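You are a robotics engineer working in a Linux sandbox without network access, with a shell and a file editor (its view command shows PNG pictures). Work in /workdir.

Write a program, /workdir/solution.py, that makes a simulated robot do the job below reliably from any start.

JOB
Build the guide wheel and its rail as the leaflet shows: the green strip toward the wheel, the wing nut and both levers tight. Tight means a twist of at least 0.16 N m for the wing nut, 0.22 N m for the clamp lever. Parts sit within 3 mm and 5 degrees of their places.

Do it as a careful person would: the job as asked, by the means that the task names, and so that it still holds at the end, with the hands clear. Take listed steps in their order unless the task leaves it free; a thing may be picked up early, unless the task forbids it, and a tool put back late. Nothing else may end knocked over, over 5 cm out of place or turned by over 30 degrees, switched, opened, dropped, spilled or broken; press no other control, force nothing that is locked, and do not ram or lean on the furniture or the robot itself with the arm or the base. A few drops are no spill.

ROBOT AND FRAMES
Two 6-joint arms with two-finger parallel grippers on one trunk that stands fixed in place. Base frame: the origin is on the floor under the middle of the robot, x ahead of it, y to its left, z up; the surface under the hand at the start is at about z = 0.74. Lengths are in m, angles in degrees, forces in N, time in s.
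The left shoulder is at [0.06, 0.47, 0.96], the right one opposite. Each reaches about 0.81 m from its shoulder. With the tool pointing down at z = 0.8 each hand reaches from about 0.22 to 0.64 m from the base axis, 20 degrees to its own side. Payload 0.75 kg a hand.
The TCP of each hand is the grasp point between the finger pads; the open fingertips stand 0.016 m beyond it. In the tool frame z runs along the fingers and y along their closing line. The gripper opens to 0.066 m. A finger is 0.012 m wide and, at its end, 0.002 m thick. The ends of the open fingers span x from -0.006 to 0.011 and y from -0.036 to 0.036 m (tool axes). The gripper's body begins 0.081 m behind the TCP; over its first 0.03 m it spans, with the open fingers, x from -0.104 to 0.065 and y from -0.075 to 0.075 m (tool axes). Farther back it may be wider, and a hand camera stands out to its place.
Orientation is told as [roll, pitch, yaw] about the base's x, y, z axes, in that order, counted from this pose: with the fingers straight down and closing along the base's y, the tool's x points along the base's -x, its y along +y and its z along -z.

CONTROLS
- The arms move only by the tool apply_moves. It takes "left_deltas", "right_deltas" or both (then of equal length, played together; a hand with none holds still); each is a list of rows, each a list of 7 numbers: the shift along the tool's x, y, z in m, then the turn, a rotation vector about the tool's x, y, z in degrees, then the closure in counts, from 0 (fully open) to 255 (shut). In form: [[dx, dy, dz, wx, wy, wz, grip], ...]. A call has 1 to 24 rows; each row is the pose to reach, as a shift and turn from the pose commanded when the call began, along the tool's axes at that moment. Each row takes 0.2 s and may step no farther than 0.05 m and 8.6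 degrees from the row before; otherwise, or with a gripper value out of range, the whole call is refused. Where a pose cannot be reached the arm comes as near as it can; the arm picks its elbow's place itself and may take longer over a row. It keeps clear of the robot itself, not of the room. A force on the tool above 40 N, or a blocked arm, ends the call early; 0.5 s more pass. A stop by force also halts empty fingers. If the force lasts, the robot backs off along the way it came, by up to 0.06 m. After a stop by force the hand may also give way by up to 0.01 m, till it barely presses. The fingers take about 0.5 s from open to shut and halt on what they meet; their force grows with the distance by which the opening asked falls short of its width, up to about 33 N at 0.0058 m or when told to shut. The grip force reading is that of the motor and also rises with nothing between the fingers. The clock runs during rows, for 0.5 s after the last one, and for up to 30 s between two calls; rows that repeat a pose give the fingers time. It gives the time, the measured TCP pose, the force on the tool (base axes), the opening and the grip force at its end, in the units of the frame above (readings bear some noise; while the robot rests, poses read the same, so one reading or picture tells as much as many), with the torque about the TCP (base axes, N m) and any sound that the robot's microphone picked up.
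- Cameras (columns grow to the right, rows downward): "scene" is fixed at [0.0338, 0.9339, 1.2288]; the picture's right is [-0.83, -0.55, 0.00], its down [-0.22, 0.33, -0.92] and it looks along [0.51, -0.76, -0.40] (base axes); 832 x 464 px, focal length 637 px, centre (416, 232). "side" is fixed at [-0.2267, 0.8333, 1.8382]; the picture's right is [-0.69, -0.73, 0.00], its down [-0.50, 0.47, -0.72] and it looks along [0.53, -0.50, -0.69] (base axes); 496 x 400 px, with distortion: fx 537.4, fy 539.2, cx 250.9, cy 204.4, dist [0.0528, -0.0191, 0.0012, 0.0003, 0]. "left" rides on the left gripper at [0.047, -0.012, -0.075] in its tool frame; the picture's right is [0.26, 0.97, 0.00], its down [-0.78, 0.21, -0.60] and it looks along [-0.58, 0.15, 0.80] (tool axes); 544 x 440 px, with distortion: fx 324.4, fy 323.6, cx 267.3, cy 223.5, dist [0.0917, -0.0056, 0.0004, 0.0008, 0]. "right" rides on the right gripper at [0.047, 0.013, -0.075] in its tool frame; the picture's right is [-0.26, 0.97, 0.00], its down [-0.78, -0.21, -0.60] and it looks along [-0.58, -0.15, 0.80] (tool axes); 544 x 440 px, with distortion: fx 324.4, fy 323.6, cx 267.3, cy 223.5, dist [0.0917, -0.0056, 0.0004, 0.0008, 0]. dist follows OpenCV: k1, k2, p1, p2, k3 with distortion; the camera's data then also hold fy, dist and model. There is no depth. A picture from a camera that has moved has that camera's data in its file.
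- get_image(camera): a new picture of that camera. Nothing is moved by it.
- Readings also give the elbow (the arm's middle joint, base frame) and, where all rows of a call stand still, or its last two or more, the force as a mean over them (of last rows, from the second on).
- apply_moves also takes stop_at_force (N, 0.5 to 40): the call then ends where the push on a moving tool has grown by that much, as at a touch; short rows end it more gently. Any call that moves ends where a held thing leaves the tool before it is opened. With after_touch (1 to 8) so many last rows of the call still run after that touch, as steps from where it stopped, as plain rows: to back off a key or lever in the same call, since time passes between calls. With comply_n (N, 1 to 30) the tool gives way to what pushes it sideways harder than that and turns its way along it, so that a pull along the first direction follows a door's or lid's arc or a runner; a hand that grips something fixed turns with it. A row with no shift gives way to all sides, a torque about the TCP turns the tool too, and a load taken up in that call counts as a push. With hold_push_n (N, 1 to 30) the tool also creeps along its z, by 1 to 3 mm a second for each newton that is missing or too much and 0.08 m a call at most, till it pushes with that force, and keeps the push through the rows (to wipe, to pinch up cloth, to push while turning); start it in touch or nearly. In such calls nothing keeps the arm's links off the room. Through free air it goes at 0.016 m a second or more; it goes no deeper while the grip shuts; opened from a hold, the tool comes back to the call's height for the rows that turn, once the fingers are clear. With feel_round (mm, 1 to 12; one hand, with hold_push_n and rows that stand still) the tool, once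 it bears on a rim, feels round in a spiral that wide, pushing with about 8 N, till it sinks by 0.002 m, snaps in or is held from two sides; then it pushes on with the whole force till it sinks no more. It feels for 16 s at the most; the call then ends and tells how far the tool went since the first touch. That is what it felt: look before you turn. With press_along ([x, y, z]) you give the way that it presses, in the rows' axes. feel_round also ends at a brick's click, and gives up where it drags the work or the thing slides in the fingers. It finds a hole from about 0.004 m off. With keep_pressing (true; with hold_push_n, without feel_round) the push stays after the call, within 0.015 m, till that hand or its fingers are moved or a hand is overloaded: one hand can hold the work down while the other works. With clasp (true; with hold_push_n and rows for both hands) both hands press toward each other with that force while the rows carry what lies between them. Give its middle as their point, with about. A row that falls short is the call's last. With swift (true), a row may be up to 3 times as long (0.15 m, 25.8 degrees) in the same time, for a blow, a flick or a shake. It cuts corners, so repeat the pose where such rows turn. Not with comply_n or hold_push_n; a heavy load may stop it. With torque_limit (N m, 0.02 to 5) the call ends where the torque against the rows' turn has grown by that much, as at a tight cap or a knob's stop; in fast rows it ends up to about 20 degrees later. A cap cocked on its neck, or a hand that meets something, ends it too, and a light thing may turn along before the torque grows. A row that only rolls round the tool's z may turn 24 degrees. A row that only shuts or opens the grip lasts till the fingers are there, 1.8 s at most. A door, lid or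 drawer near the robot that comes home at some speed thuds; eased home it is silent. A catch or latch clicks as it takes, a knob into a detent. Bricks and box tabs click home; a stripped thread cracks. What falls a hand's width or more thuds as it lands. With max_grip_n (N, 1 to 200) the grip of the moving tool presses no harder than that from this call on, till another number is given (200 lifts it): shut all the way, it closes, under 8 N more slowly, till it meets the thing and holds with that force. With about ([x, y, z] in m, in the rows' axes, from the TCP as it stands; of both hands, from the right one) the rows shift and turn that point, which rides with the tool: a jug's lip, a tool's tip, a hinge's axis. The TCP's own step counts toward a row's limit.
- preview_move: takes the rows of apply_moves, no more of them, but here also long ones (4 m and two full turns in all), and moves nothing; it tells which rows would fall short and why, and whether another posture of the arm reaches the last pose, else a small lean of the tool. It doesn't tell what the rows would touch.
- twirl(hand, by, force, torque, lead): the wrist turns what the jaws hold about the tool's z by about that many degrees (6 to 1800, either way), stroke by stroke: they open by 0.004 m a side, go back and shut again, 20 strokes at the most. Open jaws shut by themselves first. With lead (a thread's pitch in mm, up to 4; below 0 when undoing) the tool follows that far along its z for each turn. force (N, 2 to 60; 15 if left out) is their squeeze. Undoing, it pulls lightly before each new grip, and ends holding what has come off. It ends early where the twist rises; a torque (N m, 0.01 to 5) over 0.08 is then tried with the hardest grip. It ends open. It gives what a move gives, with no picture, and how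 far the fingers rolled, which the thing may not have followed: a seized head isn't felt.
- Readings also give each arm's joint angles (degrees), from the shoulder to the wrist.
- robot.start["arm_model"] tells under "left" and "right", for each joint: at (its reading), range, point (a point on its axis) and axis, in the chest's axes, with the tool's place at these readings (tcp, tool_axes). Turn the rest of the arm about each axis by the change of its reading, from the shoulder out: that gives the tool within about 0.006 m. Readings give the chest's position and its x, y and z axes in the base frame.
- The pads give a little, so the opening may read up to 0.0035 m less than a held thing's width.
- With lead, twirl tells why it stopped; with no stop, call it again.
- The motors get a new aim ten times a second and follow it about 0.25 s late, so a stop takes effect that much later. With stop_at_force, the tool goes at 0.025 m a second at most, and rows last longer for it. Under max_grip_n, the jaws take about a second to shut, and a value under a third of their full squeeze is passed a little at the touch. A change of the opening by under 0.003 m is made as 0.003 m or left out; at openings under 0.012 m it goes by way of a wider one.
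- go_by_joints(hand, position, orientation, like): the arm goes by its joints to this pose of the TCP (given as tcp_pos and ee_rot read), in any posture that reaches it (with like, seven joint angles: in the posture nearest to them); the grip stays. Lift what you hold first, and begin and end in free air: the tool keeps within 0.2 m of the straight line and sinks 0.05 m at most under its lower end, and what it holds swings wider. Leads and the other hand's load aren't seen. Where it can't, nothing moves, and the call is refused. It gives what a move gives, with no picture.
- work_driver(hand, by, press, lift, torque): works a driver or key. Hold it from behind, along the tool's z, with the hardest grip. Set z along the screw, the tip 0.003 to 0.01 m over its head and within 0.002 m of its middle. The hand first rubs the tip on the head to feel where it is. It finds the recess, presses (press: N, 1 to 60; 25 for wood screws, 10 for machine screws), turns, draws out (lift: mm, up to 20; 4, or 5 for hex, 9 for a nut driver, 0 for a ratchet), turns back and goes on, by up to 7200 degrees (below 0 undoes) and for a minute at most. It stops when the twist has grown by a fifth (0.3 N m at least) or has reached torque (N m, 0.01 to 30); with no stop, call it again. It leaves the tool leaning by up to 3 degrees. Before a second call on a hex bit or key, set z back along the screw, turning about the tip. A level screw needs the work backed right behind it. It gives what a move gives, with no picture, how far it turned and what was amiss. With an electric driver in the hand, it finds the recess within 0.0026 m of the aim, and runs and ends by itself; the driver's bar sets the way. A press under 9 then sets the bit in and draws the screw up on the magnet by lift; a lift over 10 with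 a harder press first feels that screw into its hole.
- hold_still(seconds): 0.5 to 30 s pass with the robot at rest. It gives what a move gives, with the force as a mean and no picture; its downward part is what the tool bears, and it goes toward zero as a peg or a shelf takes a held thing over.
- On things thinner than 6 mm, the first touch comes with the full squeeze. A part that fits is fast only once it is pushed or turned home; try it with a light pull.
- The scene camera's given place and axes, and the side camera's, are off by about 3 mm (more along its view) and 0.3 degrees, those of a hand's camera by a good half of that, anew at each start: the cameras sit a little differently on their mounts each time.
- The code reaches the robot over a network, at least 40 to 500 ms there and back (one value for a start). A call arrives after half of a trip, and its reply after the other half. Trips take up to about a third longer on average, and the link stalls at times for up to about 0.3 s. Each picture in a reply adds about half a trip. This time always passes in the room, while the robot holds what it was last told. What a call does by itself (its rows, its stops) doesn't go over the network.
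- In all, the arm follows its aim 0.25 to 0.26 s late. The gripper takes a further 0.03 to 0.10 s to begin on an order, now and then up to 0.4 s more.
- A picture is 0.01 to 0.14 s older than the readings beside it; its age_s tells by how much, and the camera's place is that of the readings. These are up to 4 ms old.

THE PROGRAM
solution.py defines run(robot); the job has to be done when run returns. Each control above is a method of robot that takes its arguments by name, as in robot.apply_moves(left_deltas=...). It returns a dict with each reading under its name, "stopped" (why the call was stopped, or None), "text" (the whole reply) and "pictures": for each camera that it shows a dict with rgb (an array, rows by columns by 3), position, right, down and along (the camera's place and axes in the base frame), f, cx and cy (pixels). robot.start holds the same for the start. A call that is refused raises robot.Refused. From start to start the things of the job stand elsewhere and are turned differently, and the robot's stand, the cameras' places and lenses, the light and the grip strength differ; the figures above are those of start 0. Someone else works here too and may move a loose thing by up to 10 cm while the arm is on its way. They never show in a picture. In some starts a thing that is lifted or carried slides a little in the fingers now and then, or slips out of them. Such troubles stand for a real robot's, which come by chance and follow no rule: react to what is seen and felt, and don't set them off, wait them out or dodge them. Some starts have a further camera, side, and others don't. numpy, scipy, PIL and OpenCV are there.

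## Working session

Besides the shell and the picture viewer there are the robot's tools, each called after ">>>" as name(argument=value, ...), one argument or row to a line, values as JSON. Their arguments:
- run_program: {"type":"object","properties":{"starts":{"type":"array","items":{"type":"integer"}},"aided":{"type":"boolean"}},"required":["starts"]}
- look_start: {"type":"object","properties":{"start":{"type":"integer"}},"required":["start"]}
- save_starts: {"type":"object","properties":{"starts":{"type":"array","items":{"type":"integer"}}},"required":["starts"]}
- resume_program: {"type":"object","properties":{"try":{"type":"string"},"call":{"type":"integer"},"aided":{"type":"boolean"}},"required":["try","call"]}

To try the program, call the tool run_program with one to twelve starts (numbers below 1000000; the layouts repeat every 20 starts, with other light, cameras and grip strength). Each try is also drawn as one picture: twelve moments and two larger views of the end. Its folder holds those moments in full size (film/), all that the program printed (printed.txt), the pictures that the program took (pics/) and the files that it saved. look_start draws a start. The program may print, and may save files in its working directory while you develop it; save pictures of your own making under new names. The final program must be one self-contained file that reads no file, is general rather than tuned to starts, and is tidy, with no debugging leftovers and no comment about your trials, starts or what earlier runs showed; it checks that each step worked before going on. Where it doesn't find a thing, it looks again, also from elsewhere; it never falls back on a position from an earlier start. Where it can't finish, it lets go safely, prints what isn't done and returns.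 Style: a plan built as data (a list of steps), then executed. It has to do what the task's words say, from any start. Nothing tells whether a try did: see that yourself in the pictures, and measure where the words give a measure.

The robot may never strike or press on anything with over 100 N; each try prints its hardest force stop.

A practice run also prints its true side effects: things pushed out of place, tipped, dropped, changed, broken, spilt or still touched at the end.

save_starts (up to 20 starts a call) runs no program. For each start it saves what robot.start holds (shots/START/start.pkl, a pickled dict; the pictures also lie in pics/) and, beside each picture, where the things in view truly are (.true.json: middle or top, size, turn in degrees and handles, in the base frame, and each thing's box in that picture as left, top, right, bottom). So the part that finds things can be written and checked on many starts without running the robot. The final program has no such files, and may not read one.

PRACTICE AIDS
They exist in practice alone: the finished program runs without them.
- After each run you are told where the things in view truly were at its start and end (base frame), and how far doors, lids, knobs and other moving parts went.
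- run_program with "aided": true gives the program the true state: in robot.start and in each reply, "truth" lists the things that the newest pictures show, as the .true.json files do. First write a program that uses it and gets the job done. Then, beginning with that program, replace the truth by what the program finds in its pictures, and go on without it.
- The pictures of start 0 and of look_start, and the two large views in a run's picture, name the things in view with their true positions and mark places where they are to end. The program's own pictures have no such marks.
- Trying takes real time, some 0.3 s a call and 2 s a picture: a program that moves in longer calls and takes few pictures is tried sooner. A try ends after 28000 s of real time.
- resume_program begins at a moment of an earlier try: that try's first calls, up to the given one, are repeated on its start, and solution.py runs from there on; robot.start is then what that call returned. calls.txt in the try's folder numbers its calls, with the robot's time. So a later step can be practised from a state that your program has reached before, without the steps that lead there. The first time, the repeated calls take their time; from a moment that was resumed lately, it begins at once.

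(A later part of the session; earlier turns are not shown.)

```bash
cd /workdir; ls; ls src dev; wc -l src/*.py; dev/lg 037_start3 | head -120
```

```text
dev
out
pics
runs
shots
solution.py
src
start0
dev:
__pycache__
an1.py
an2.py
axles.pkl
cam.py
cov.py
dims.py
em1.py
em2.py
em3.py
em4.py
fd0.py
fd1.py
fd2.py
fg1.py
fx1.py
fx2.py
fx3.py
fx4.py
fx5.py
harness.py
hb.py
kin.py
lf.py
lg
lib0.py
lib1.py
pics.py
pl1.py
poses0.pkl
poses14.pkl
poses8.pkl
pt.py
pt2.py
pv.py
sheet.py
sv.py
sv1.py
sv2.py
sv3.py
t1.py
t2.py
top.py
vis0.py
viz.py
xp.py
xq.py
xr.py

src:
__pycache__
a_base.py
b_arm.py
c_vision.py
d_calibration.py
e_parts.py
f_room.py
g_planner.py
h_cell.py
i_survey.py
j_handling.py
k_rail.py
l_screws.py
m_job.py
  177 src/a_base.py
  219 src/b_arm.py
  204 src/c_vision.py
  130 src/d_calibration.py
   35 src/e_parts.py
  114 src/f_room.py
  206 src/g_planner.py
   73 src/h_cell.py
  168 src/i_survey.py
  218 src/j_handling.py
  138 src/k_rail.py
  131 src/l_screws.py
   86 src/m_job.py
 1899 total
STEP 0 calibrate the arms on the base plate
go r n1 [5. -21. 33. 0. 78. 5.] like [5. -22. 0. 123. 0. 78. 5.] [0.3 -0.45 1.] 
go l n2 [-48. 42. -53. -0. 90. -0.] like [48. 42. 0. 36. 0. 91. -0.] [0.45 0.04 1.01] 
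 plate left 0.96/126 [485.7 -52.4 740.] 0.56
go l n5 [-62. 49. -55. 18. 89. -42.] like [62. 49. 0. 33. -19. 89. 42.] [0.39 -0.02 0.97] 
go l n6 [-76. 56. -58. 37. 87. -85.] like [76. 56. 0. 31. -38. 87. 84.] [0.32 -0.08 0.94] 
 plate left 0.95/158 [487.1 -54.8 741.5] 0.14
go l n9 [-57. 57. -60. 11. 88. -29.] like [57. 56. 0. 30. -11. 88. 29.] [0.42 -0.01 0.9] 
go l n10 [-38. 57. -60. -16. 88. 26.] like [38. 56. 0. 29. 16. 88. -26.] [0.5 0.06 0.91] 
go l n11 [-19. 58. -61. -42. 89. 81.] like [19. 55. 0. 29. 43. 89. -82.] [0.58 0.15 0.97] 
 plate left 0.89/115 [486.7 -55.1 738.8] 0.48
go l n14 [-40. 27. -9. -9. 43. 80.] like [40. 25. 0. 81. 8. 42. -80.] [0.49 0.09 0.96] 
 plate left 0.93/128 [486.7 -54.9 739.1] 0.44
go l n17 [-45. 27. -9. -5. 43. 27.] like [45. 26. 0. 80. 4. 43. -26.] [0.46 0.06 0.95] 
go l n18 [-50. 27. -9. -0. 42. -28.] like [50. 25. 0. 80. 0. 42. 28.] [0.43 0.03 0.96] 
go l n19 [-55. 27. -9. 3. 43. -82.] like [55. 27. 0. 81. -3. 43. 82.] [0.39 0. 0.94] 
 plate left 0.94/145 [486.5 -54.8 739.3] 0.50
go l n22 [-51. 18. 6. 0. 31. -41.] like [51. 17. 0. 96. -0. 30. 41.] [0.4 0.05 0.96] 
go l n23 [-48. 10. 21. -2. 18. -1.] like [47. 8. 0. 111. 3. 18. 0.] [0.39 0.1 0.95] 
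 plate left 0.93/149 [486.6 -54.8 739.4] 0.46
go l n26 [-57. 22. 0. 13. 37. -47.] like [57. 22. 0. 89. -13. 37. 47.] [0.39 0.02 0.94] 
go l n27 [-66. 35. -21. 29. 55. -92.] like [66. 34. 0. 68. -29. 56. 93.] [0.37 -0.04 0.94] 
 plate left 0.94/144 [486.5 -54.7 739.6] 0.45
go l n30 [-54. 35. -21. 8. 56. -31.] like [54. 34. 0. 68. -8. 56. 31.] [0.43 0.01 0.93] 
go l n31 [-41. 35. -21. -13. 55. 30.] like [41. 33. 0. 69. 13. 55. -30.] [0.47 0.06 0.94] 
go l n32 [-29. 35. -21. -34. 56. 91.] like [29. 34. 0. 68. 34. 56. -91.] [0.53 0.1 0.95] 
 plate left 0.89/118 [486.5 -54.7 739.5] 0.44
go l n35 [-17. 7. 6. -19. 67. 43.] like [17. 5. 0. 96. 18. 67. -43.] [0.45 0.29 1.01] 
go l n36 [-4. -22. 33. -3. 78. -5.] like [4. -22. 0. 123. 2. 78. 6.] [0.3 0.44 1.] 
go r n37 [41. 20. -16. -0. 75. -0.] like [41. 20. 0. 73. -0. 75. -0.] [0.44 -0.14 1.01] 
 plate right 0.96/130 [480.2 -59.7 739.5] -0.24
go r n40 [29. 29. -22. 13. 77. -41.] like [29. 28. 0. 68. 14. 76. -41.] [0.49 -0.18 0.97] 
go r n41 [17. 36. -27. 26. 77. -81.] like [17. 36. 0. 62. 27. 77. -82.] [0.55 -0.23 0.95] 
 plate right 0.86/131 [479.5 -60.4 739.4] -0.32
go r n44 [33. 36. -27. 10. 77. -26.] like [33. 34. 0. 63. 10. 77. -26.] [0.49 -0.15 0.94] 
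go r n45 [48. 36. -26. -7. 77. 30.] like [48. 34. 0. 64. -7. 76. 30.] [0.43 -0.09 0.94] 
go r n46 [64. 36. -26. -24. 76. 86.] like [64. 34. 0. 64. -24. 76. 86.] [0.37 -0.02 0.95] 
 plate right 0.91/149 [478.8 -61.1 739.3] -0.36
go r n49 [50. 13. 13. -8. 35. 88.] like [50. 11. 0. 104. -7. 34. 88.] [0.38 -0.1 0.95] 
 plate right 0.93/139 [479.6 -60.7 739.1] -0.28
go r n52 [44. 12. 14. -2. 35. 32.] like [44. 11. 0. 104. -1. 34. 31.] [0.42 -0.13 0.95] 
go r n53 [37. 12. 14. 4. 35. -26.] like [37. 12. 0. 103. 4. 35. -27.] [0.45 -0.17 0.94] 
go r n54 [31. 12. 14. 10. 35. -83.] like [31. 11. 0. 104. 10. 34. -84.] [0.47 -0.2 0.95] 
 plate right 0.89/130 [479.5 -60.9 739.1] -0.28
go r n57 [35. 4. 27. 6. 25. -41.] like [36. 3. 0. 117. 6. 24. -41.] [0.42 -0.2 0.95] 
go r n58 [40. -4. 40. 2. 14. 2.] like [41. -5. 0. 130. 1. 14. 2.] [0.37 -0.2 0.94] 
 plate right 0.86/151 [479.8 -60.8 739.1] -0.23
go r n61 [29. 8. 22. 20. 32. -49.] like [29. 8. 0. 111. 20. 32. -49.] [0.45 -0.21 0.94] 
go r n62 [18. 20. 4. 38. 49. -101.] like [18. 20. 0. 93. 39. 50. -101.] [0.51 -0.22 0.95] 
 plate right 0.87/116 [479.9 -60.7 739.] -0.22
go r n65 [33. 20. 4. 14. 50. -32.] like [33. 20. 0. 93. 14. 50. -32.] [0.46 -0.17 0.92] 
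go r n66 [48. 20. 4. -11. 49. 37.] like [48. 18. 0. 94. -11. 49. 37.] [0.41 -0.12 0.93] 
go r n67 [63. 20. 4. -36. 50. 105.] like [63. 18. 0. 93. -36. 50. 105.] [0.37 -0.06 0.95] 
 plate right 0.93/139 [479.9 -60.7 739.1] -0.22
checkpoint s00 70
STEP 1 find the parts
go r n71 [33. -0. 18. -17. 64. 56.] like [33. -2. 0. 108. -17. 64. 56.] [0.4 -0.31 0.99] 
go r n72 [4. -21. 33. 1. 79. 7.] like [4. -22. 0. 123. 1. 79. 7.] [0.3 -0.45 1.] 
go l n73 [-34. 6. -7. -3. 96. -3.] like [34. 6. 0. 82. 3. 96. 3.] [0.37 0.25 1.06] 
go l n74 [-64. 34. -48. -3. 114. -1.] like [64. 34. 0. 41. 2. 114. 0.] [0.26 0.04 1.06] 
go l n77 [-53. 2. -0. -3. 98. -1.] like [53. 1. 0. 90. 3. 98. 1.] [0.25 0.2 1.06] 
go l n80 [-33. -19. 22. -3. 97. -1.] like [33. -20. 0. 113. 2. 96. 1.] [0.24 0.34 1.05] 
go l n83 [-2. -28. 30. -2. 98. -1.] like [1. -29. 0. 120. 2. 99. 1.] [0.23 0.46 1.05] 
go l n86 [-10. -0. 3. -3. 97. -1.] like [10. -0. 0. 92. 3. 97. 0.] [0.38 0.4 1.05] 
go l n89 [-32. 12. -12. -3. 101. -1.] like [32. 11. 0. 77. 2. 101. 1.] [0.38 0.26 1.06] 
go l n92 [-47. 27. -35. -2. 104. -0.] like [47. 26. 0. 54. 2. 104. 0.] [0.37 0.12 1.05] 
go l n95 [-38. 36. -45. -3. 89. -1.] like [39. 36. 0. 44. 3. 89. 1.] [0.49 0.11 1.03] 
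go l n98 [-28. 38. -53. -2. 105. -1.] like [28. 38. 0. 35. 2. 106. 0.] [0.52 0.22 1.05] 
go l n101 [-14. 34. -48. -3. 108. -1.] like [14. 32. 0. 43. 3. 108. 1.] [0.53 0.34 1.06] 
go l n104 [1. 28. -37. -2. 104. -1.] like [-1. 26. 0. 54. 2. 104. 0.] [0.53 0.47 1.06] 
go l n107 [-4. -22. 33. -3. 78. -5.] like [4. -23. 0. 123. 3. 78. 6.] [0.3 0.45 1.] 
go r n108 [57. 9. -9. 1. 100. 2.] like [58. 8. 0. 81. 1. 100. 2.] [0.26 -0.16 1.06] 
go r n111 [41. -15. 18. 1. 97. 3.] like [40. -16. 0. 108. 1. 97. 3.] [0.24 -0.31 1.05] 
go r n114 [8. -28. 29. 1. 99. 2.] like [7. -29. 0. 119. 1. 99. 2.] [0.23 -0.44 1.05] 
go r n117 [-27. -24. 26. 1. 98. 3.] like [-27. -24. 0. 115. 1. 98. 3.] [0.24 -0.56 1.05] 
go r n120 [-8. -1. 4. 1. 98. 2.] like [-8. -1. 0. 93. 1. 97. 2.] [0.38 -0.51 1.05] 
go r n123 [16. 1. 1. 1. 98. 2.] like [17. 1. 0. 90. 1. 98. 2.] [0.38 -0.37 1.06] 
go r n126 [38. 17. -21. 2. 104. 2.] like [37. 17. 0. 68. 1. 104. 3.] [0.38 -0.22 1.06] 
go r n129 [31. 28. -34. 1. 92. 2.] like [31. 28. 0. 55. 1. 91. 2.] [0.5 -0.2 1.04] 
go r n132 [18. 35. -49. 1. 109. 3.] like [18. 35. 0. 39. 1. 110. 3.] [0.53 -0.31 1.05] 
go r n135 [2. 27. -36. 1. 104. 2.] like [2. 25. 0. 55. 1. 103. 2.] [0.53 -0.45 1.06] 
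go r n138 [-13. 30. -41. 1. 106. 2.] like [-13. 30. 0. 48. 1. 106. 3.] [0.53 -0.57 1.05] 
 find tyre 0.62*0.89 [516. 198. 739.] yaw -0
 find disc 0.79*0.91 [388. 396. 739.] yaw -0
 find rail 0.70*0.83 [402. -139. 739.] yaw 88
 find hub 0.85*0.85 [371. 136. 738.] yaw -1
 find lever 0.82*0.65 [518. -363. 756.] yaw -60
 find lever 0.75*0.54 [547. -274. 756.] yaw -166
 find nut 0.69*0.78 [596. 450. 739.] yaw 103
 find bush 0.84*0.79 [425. -432. 739.] yaw -0
 find sleeve 0.85*0.72 [336. -314. 739.] yaw -0
 find sleeve 0.83*0.70 [340. 8. 739.] yaw -0
 find bearing 0.87*0.68 [610. -485. 739.] yaw -0
 find spacer 0.81*0.72 [724. 281. 739.] yaw -0
checkpoint s01 141
STEP 2 put the bush on the axle
PLAN bush axle 0.6 ('right', (14, 30, 0, None), 32, False)
go r n142 [-13. 29. -14. 15. 87. -66.] like [-13. 27. 0. 76. 15. 87. -66.] [0.51 -0.52 0.94] 
go r n143 [-12. 28. 13. 29. 68. -134.] like [-12. 26. 0. 104. 29. 68. -134.] [0.44 -0.46 0.84] 
 see 0 s38 lying bush 0.74/89 [-0. -0. 0.1] [-0.1 -0.2 0.4] sd [0.13 0.38 0.43] at [424.5 -432.1 739.4] yaw -0
jaws r n146 t189 tcp [433.7 -460.2 823.6] err [-1.2 0.3 -2.1] [0. 0.3 -0.1] F [7.3, -1.0, -6.0] w 0.0581 
come_to r n147 t191 tcp [424.6 -432.7 773.7] err [-0.1 -0.3 -0.4] [0.1 -0.2 -0.1] F [1.6, -0.3, 5.0] w 0.0581 
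 see 1 s39 lying bush 0.70/127 [-0.1 -0. -1.1] [0.1 0.1 -0.2] sd [0.07 0.21 0.17] at [424.6 -432. 739.2] yaw -1
come_to r n150 t193 tcp [424.7 -432.6 767.2] err [-0. -0.3 0.3] [-0.1 -0.1 0.1] F [0.2, -1.2, 4.2] w 0.0581 
settle r n151 t194 tcp [425.9 -432.5 760.3] err [1.1 -0.2 0.4] [-0.1 -0.4 -0.3] F [-5.0, 0.6, 3.1] w 0.0581 
jaws r n152 t196 tcp [426.5 -432.4 759.2] err [1.7 -0. -0.7] [-0. -0.2 -0.3] F [1.6, -0.6, 3.5] w 0.0305 
lift r n153 t197 tcp [424.3 -431.4 785.2] err [-2.2 0.9 -3.9] [0.3 0.6 -0.] F [-0.4, 0.3, -8.3] w 0.0305 part [423.8 -430.4 25.3]
 see 2 s40 hold bush 0.78/97 [-0.1 -0.4 0.] [0. -0.1 0.5] sd [0.09 0.24 0.15] at [424.7 -430.6 766.6] yaw -1
go r n156 [16. 28. 3. 24. 51. -80.] like [16. 26. 0. 92. 24. 51. -79.] [0.52 -0.27 0.88] 
go r n157 [41. 25. -12. 15. 43. -24.] like [41. 23. 0. 77. 15. 42. -24.] [0.48 -0.06 1.01] 
go r n158 [41. 32. -12. 15. 43. -25.] like [41. 31. 0. 77. 15. 42. -25.] [0.48 -0.06 0.92] 
 see 3 s41 hold bush 0.79/97 [0. 0. 0.] [-0.1 -0.1 -0.1] sd [0.17 0.2 0.15] at [481.1 -59. 891.1] yaw -50
enter r n161 t209 tcp [478.4 -61.7 899.4] err [-1.1 -0.1 -1.3] [0. -0. 0.1] F [1.0, 1.1, 3.2] w 0.0305 part [478.8 -60.9 139.8]
enter r n162 t210 tcp [479.6 -62.1 893.5] err [0.1 -0.5 -1.2] [-0.1 0.2 0.] F [-0.9, -1.7, 3.7] w 0.0305 part [479.9 -61.3 133.9]
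enter r n163 t211 tcp [479.8 -62. 890.2] err [0.3 -0.5 0.5] [0.1 0. 0.] F [1.0, 0.4, 4.0] w 0.0305 part [480.2 -61.1 130.6]
sink r n164 t212 tcp [479.7 -61.6 878.8] err [0.2 -0. 0.1] [0.1 0.1 0.1] F [0.8, 1.1, 3.6] w 0.0305 part [480. -60.7 119.2]
sink r n165 t214 tcp [481. -61.2 871.1] err [1.5 0.3 4.2] [0.3 -0. 0.] F [0.5, 0.0, 10.6] w 0.0305 part [481.3 -60.3 111.4]
sink r n166 t215 tcp [481. -60.2 869.4] err [1.5 1.4 10.4] [0.8 -0.2 -0.4] F [-7.5, -7.0, 13.3] w 0.0305 part [481.4 -59.1 109.8]
go r n168 [41. 35. -8. 17. 35. -27.] like [41. 34. 0. 81. 17. 35. -27.] [0.48 -0.06 0.88] 
FEEL right [-1.2 -1.6 -9.4] it sank and bears again, or is held from two sides; the com then [-1.33 -1.7 -9.35]
```

```bash
cd /workdir; cat src/a_base.py src/b_arm.py
```

```text
"""Builds the guide wheel and its rail with two arms, guided by the hand cameras."""
import functools
import itertools
from collections import namedtuple

import cv2
import numpy as np

MM = 1e-3
DEG = np.pi / 180
UP = np.array([0.0, 0.0, 1.0])
HANDS = ("left", "right")


class Trouble(Exception):
    """A step did not work out."""


# ---------------------------------------------------------------- poses

def rx(a):
    c, s = np.cos(a), np.sin(a)
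    return np.array([[1, 0, 0], [0, c, -s], [0, s, c]])


def ry(a):
    c, s = np.cos(a), np.sin(a)
    return np.array([[c, 0, s], [0, 1, 0], [-s, 0, c]])


def rz(a):
    c, s = np.cos(a), np.sin(a)
    return np.array([[c, -s, 0], [s, c, 0], [0, 0, 1]])


def rot(vector):
    return cv2.Rodrigues(np.array(vector, float))[0]


def rotvec(R):
    v = np.array([R[2, 1] - R[1, 2], R[0, 2] - R[2, 0], R[1, 0] - R[0, 1]]) / 2
    sine, cosine = np.linalg.norm(v), (np.trace(R) - 1) / 2
    if cosine < -0.9:
        return cv2.Rodrigues(np.ascontiguousarray(R))[0].ravel()
    return v * np.arctan2(sine, cosine) / max(sine, 1e-12)


def pose(p=(0, 0, 0), R=np.eye(3)):
    T = np.eye(4)
    T[:3, :3], T[:3, 3] = R, p
    return T


def inv(T):
    return pose(-T[:3, :3].T @ T[:3, 3], T[:3, :3].T)


def put(T, points):
    return np.asarray(points, float) @ T[:3, :3].T + T[:3, 3]


def moved(T, shift):
    T = np.array(T)
    T[..., :3, 3] += shift
    return T


def raised(T, height):
    return moved(T, UP * height)


def twisted(T, twist):
    """T turned about its own origin by twist[:3] and shifted by twist[3:], in base axes."""
    return pose(T[:3, 3] + twist[3:], rot(twist[:3]) @ T[:3, :3])


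def twist_to(A, B):
    return np.r_[rotvec(B[:3, :3] @ A[:3, :3].T), B[:3, 3] - A[:3, 3]]


def between(start, goal, step, count=None):
    """Poses on the straight way from start to goal: so many, or else in steps no longer than the given one."""
    twist = twist_to(start, goal)
    count = count or int(max(np.linalg.norm(twist[3:]) / step, np.linalg.norm(twist[:3]) / (6 * DEG))) + 1
    return [twisted(start, twist * (i + 1) / count) for i in range(count)]


def carried(lever):
    """Maps a twist about one point to the same twist about the point that lies lever from it."""
    M = np.eye(6)
    M[3:, :3] = np.cross(np.eye(3), lever).T
    return M


def unit(v):
    return np.asarray(v, float) / (np.linalg.norm(v, axis=-1, keepdims=True) + 1e-12)


def wrap(angle, period=2 * np.pi):
    return (angle + period / 2) % period - period / 2


def yaw_of(T):
    return np.arctan2(T[1, 0], T[0, 0])


def tilt_of(T):
    return np.arccos(np.clip(T[2, 2], -1, 1))


def spread(turn, shift):
    """Covariance of a twist from standard deviations in degrees and millimetres."""
    return np.diag(np.r_[np.ones(3) * turn * DEG, np.ones(3) * shift * MM] ** 2)


# ---------------------------------------------------------------- arm geometry

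TOOL_DOWN = np.diag([-1.0, 1.0, -1.0])
FLANGE = np.array([[0, 0, 1.0], [0, 1, 0], [-1, 0, 0]])
UPPER_ARM, FOREARM, HAND = np.array([0.05955, 0, 0.3]), 0.3, 0.1997
REACH = 0.602
JOINT_LOW = np.array([-172, -101, -80, -172, 4, -172]) * DEG
JOINT_HIGH = np.array([172, 69.8, 85, 172, 123, 172]) * DEG
JAW = 0.066
CAMERA_MOUNT = {"left": pose([0.04715, -0.01246, -0.0753], rot([-0.5447, -0.4193, 1.2642])),
                "right": pose([0.04715, 0.01246, -0.0753], rot([-0.4488, -0.5830, 1.7603]))}


def chain(shoulder, q):
    """Tool pose, joint axes and points on them."""
    R1 = rz(q[0])
    R2 = R1 @ ry(q[1])
    R3 = R2 @ ry(q[2])
    R5 = R3 @ rx(q[3]) @ ry(q[4])
    elbow = shoulder + R2 @ UPPER_ARM
    wrist = elbow + FOREARM * R3[:, 0]
    axes = np.array([UP, R1[:, 1], R1[:, 1], R3[:, 0], R5[:, 1], R5[:, 0]])
    points = np.array([shoulder, shoulder, elbow, wrist, wrist, wrist])
    return pose(wrist + HAND * R5[:, 0], R5 @ rx(q[5]) @ FLANGE), axes, points


def jacobian(axes, points, at):
    return np.vstack([axes.T, np.cross(axes, at - points).T])


def postures(shoulder, T, reach=REACH):
    """Joint angles, elbow up and wrist bent forward, for one tool pose or many; not a number if out of reach."""
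    x, y, z = np.moveaxis(T[..., :3, 3] - HAND * T[..., :3, 2] - shoulder, -1, 0)
    out, upper = np.hypot(x, y), np.linalg.norm(UPPER_ARM)
    span = np.hypot(out, z)
    span = np.where((span > 0.12) & (span < reach), span, np.nan)
    rise = np.arctan2(z, out) + np.arccos((upper ** 2 + span ** 2 - FOREARM ** 2) / (2 * upper * span))
    q0, q1 = np.arctan2(y, x), np.pi / 2 - rise - np.arctan2(UPPER_ARM[0], UPPER_ARM[2])
    dip = np.arctan2(upper * np.sin(rise) - z, out - upper * np.cos(rise))
    along = np.stack([np.cos(q0) * np.cos(dip), np.sin(q0) * np.cos(dip), -np.sin(dip)], -1)
    across = np.stack([-np.sin(q0), np.cos(q0), 0 * q0], -1)
    M = np.stack([along, across, np.cross(along, across)], -2) @ T[..., :3, :3] @ FLANGE.T
    q3, q4 = np.arctan2(M[..., 1, 0], -M[..., 2, 0]), np.arccos(np.clip(M[..., 0, 0], -1, 1))
    return np.stack([q0, q1, dip - q1, q3, q4, np.arctan2(M[..., 0, 1], M[..., 0, 2])], -1)


def weight_arms(axes, points, T):
    """Lever arms that the weights of upper arm, forearm and hand have about each joint."""
    down = np.cross(axes, UP)
    return np.c_[(down @ (points[2] - points[1])) * [1, 1, 0, 0, 0, 0],
                 (down @ (points[3] - points[2])) * [1, 1, 1, 0, 0, 0],
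                 down @ (T[:3, 3] - points[3])]


def euler(R):
    M = R @ TOOL_DOWN
    return np.array([np.arctan2(M[2, 1], M[2, 2]), -np.arcsin(np.clip(M[2, 0], -1, 1)), np.arctan2(M[1, 0], M[0, 0])])


def leaning(azimuth, lean):
    """Tool axes with the fingers closing level and pointing lean away from straight down, toward azimuth."""
    return rz(azimuth) @ ry(-lean) @ TOOL_DOWN
from a_base import *  # DEV


# ---------------------------------------------------------------- moving the arms

# Joint servos: degrees of sag per metre of lever arm, at rest, per N m of load, and their friction band.
SAG = np.array([[0, 0, 0], [-2.6, -2.3, -1.35], [0, -2.0, -0.45], [0, 0, -3.0], [0, 0, -1.05], [0, 0, 0]]) * DEG
SAG_AT_REST = np.array([0, 0.15, 0.12, 0, 0, 0]) * DEG
SOFTNESS = np.array([0.22, 0.35, 0.3, 1.4, 0.8, 1.0]) * DEG
BAND = np.array([0.1, 0.08, 0.3, 0.15, 0.22, 0.15]) * DEG
BAND_UNDER_LOAD = np.array([0, 1.27, 0.3, 0, 0, 0]) * DEG
# What is unknown about an arm: joint zeros, flex under its own weight, and how its camera sits.
UNKNOWN = np.r_[[3 * DEG] * 6, [0.6 * DEG] * 4, [0.2 * DEG] * 3, [1.7 * MM] * 3]


class Arm:
    """One arm: its readings, its calibration, and commands that allow for sag and friction."""

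    def __init__(self, rig, side):
        self.rig, self.side = rig, side
        self.sign = 1 if side == "left" else -1
        start = rig.robot.start
        self.shoulder = np.add(start["chest position"], start["arm_model"][side]["point"][1])
        self.errors = np.zeros(len(UNKNOWN))
        self.way = np.zeros(6)
        self.trim = np.zeros(3)
        self.load = 0.0
        self.closure = 0
        self.grasp = self.thing = self.held = None
        self.read(start)
        self.aim = self.q.copy()
        self.command = chain(self.shoulder, self.q)[0]

    def read(self, reply):
        """Takes the readings in; the joint angles are refined with the finer pose readings."""
        side, flip = self.side, -self.sign
        a = np.radians(reply[side + "_joint angles"])
        coarse = np.array([flip * a[0], a[1], a[3] - np.pi / 2, flip * a[4], a[5], flip * a[6]])
        roll, pitch, yaw = np.radians(reply[side + "_ee_rot"])
        told = pose(reply[side + "_tcp_pos"], rz(yaw) @ ry(pitch) @ rx(roll) @ TOOL_DOWN)
        T, axes, points = chain(self.shoulder, coarse)
        weight = np.r_[[1 / 8e-4] * 3, [1e4] * 6, [1 / 6e-4] * 6]
        elbow = jacobian(axes, points, points[2])[3:] * [1, 1, 0, 0, 0, 0]
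        A = np.vstack([jacobian(axes, points, T[:3, 3]), elbow, np.eye(6)])
        b = np.r_[twist_to(T, told), reply[side + "_elbow"] - points[2], np.zeros(6)]
        self.q = coarse + np.linalg.lstsq(A * weight[:, None], b * weight, rcond=None)[0]
        self.opening = reply[side + "_grip_width"]
        self.force, self.torque = np.array(reply[side + "_force"]), np.array(reply[side + "_torque"])

    def error_terms(self, q):
        """Maps the first ten unknowns to joint errors."""
        T, axes, points = chain(self.shoulder, q)
        arms = weight_arms(axes, points, T).sum(1)
        return np.c_[np.eye(6), np.diag(arms)[:, 1:5]]

    def true_joints(self, q):
        return q + self.error_terms(q) @ self.errors[:10]

    def tool_at(self, q):
        return chain(self.shoulder, self.true_joints(q))[0]

    @property
    def tool(self):
        return self.tool_at(self.q)

    @property
    def holding(self):
        return self.thing is not None and self.opening > 0.4 * self.grasp.width

    @property
    def mount(self):
        return twisted(CAMERA_MOUNT[self.side], self.errors[10:])

    def camera_at(self, q):
        """Camera pose at joint readings q, and how it changes with the unknowns."""
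        T, axes, points = chain(self.shoulder, self.true_joints(q))
        camera = T @ self.mount
        by_joints = jacobian(axes, points, camera[:3, 3])
        return camera, np.c_[by_joints @ self.error_terms(q), np.kron(np.eye(2), T[:3, :3])], by_joints

    def joints_for(self, T):
        q = postures(self.shoulder, T, REACH + 3 * MM)
        if np.isfinite(q).all():
            q = q - self.error_terms(q) @ self.errors[:10]
            if np.maximum(q - JOINT_HIGH, JOINT_LOW - q).max() < 1.5 * DEG:
                return np.minimum(q, JOINT_HIGH)
        raise Trouble(f"the {self.side} arm cannot reach a pose")

    def lead(self, q, way):
        """The pose to command so that joints that travel the given way come to rest at q."""
        T, axes, points = chain(self.shoulder, q)
        arms = weight_arms(axes, points, T)
        borne = self.load * jacobian(axes, points, T[:3, 3])[5]
        band = BAND + BAND_UNDER_LOAD * np.abs(arms.sum(1))
        return q + (SAG * arms).sum(1) + SAG_AT_REST + SOFTNESS * borne + band * way

    def go(self, q):
        """Goes by the joints, through free air."""
        self.way, self.trim = np.sign(q - self.q), np.zeros(3)
        c = self.lead(q, self.way)
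        T, flip = chain(self.shoulder, c)[0], -self.sign
        like = np.degrees([flip * c[0], c[1], 0, c[2] + np.pi / 2, flip * c[3], c[4], flip * c[5]])
        self.rig.move([self], "go_by_joints", hand=self.side, position=T[:3, 3].tolist(),
                      orientation=np.degrees(euler(T[:3, :3])).tolist(), like=like.tolist())
        self.aim, self.command = q.copy(), T

    def line(self, goal, step=20 * MM, count=None):
        """Poses on the straight way from the last aim to goal."""
        return between(self.tool_at(self.aim), goal, step, count)

    def commands(self, poses):
        """What to command for the tool to pass through poses."""
        path = [self.joints_for(T) for T in poses]
        out, last = [], self.q if len(path) == 1 else self.aim
        for q in path:
            travel = q - last
            self.way = np.where(np.abs(travel) > 0.02 * DEG, np.sign(travel), self.way)
            out.append(moved(chain(self.shoulder, self.lead(q, self.way))[0], self.trim))
            last = q
        self.aim = path[-1].copy()
        return out

    def rows(self, commands):
        base, self.command = inv(self.command), commands[-1]
        steps = [base @ T for T in commands]
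        return [[*T[:3, 3].tolist(), *np.degrees(rotvec(T[:3, :3])).tolist(), self.closure] for T in steps]

    def play(self, poses, **options):
        return self.rig.play({self: poses}, **options)

    def slide(self, goal, step=20 * MM, **options):
        return self.play(self.line(goal, step), **options)

    def send(self, rows, **options):
        return self.rig.move([self], "apply_moves", **{self.side + "_deltas": rows}, **options)

    def halted(self):
        """After a stop the command is taken to be where the arm has got to."""
        self.aim = self.q.copy()
        self.command = moved(chain(self.shoulder, self.lead(self.q, self.way))[0], self.trim)

    def roll(self, angle, step=22 * DEG, **options):
        """Turns the last joint alone."""
        count = int(abs(angle) / step) + 1
        for first in range(0, count, 24):
            turns = np.arange(1, min(24, count - first) + 1) * angle / count
            self.command = self.command @ pose(R=rz(turns[-1]))
            self.aim[5] += turns[-1]
            if self.send([[0, 0, 0, 0, 0, float(turn / DEG), self.closure] for turn in turns], **options):
                return True
        return False

    def push(self, point, direction):
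        """The force with which a point of the tool presses along a direction, judged by how far it trails its aim."""
        T, axes, points = chain(self.shoulder, self.q)
        levers = direction @ jacobian(axes, points, put(T, point))[3:]
        return levers @ (self.aim - self.q) / (levers ** 2 @ SOFTNESS)

    def allow_for(self, goal, point):
        """Allows from now on for what a point of the tool has missed its goal by."""
        self.trim = self.trim + 0.7 * np.clip(put(goal, point) - put(self.tool, point), -5 * MM, 5 * MM)

    def creep(self, goal, point, step=4 * MM):
        self.slide(goal, step)
        self.allow_for(goal, point)

    def settle(self, goal, point, tolerance):
        for _ in range(4):
            self.creep(goal, point)
            if np.linalg.norm(put(goal, point) - put(self.tool, point)) < tolerance:
                return True
        return False

    def feel_round(self):
        """Presses down lightly and seeks the hole under a held part."""
        self.rig.call("apply_moves", **{self.side + "_deltas": self.rows([self.command] * 3)}, hold_push_n=3,
                      feel_round=4, press_along=(-self.command[2, :3]).tolist())
        self.go(self.q)

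    def jaws(self, opening):
        self.closure = int(round(255 * np.clip(1 - opening / JAW, 0, 1)))
        self.send(self.rows([self.command] * 3))


class Rig:
    """The robot's controls, with both arms kept up to date."""

    def __init__(self, robot):
        self.robot = robot
        self.arms = {side: Arm(self, side) for side in HANDS}

    def call(self, control, **arguments):
        try:
            reply = getattr(self.robot, control)(**arguments)
        except self.robot.Refused as refusal:
            raise Trouble(f"{control} was refused: {refusal}") from None
        if "left_tcp_pos" in reply:
            for arm in self.arms.values():
                arm.read(reply)
        return reply

    def move(self, arms, control, **arguments):
        """Calls a control that moves arms, and tells whether it ended at a limit that it was given."""
        stopped = self.call(control, **arguments)["stopped"]
        if stopped:
            for arm in arms:
                arm.halted()
            if not {"stop_at_force", "torque_limit"} & set(arguments):
                raise Trouble(f"a move was stopped: {stopped}")
        return bool(stopped)

    def play(self, paths, **options):
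        """Takes the tools of one or both arms through equally many poses."""
        commands = {arm: arm.commands(path) for arm, path in paths.items()}
        for i in range(0, max(map(len, paths.values())), 24):
            rows = {arm.side + "_deltas": arm.rows(poses[i:i + 24]) for arm, poses in commands.items()}
            if self.move(paths, "apply_moves", **rows, **options):
                return True
        return False
```

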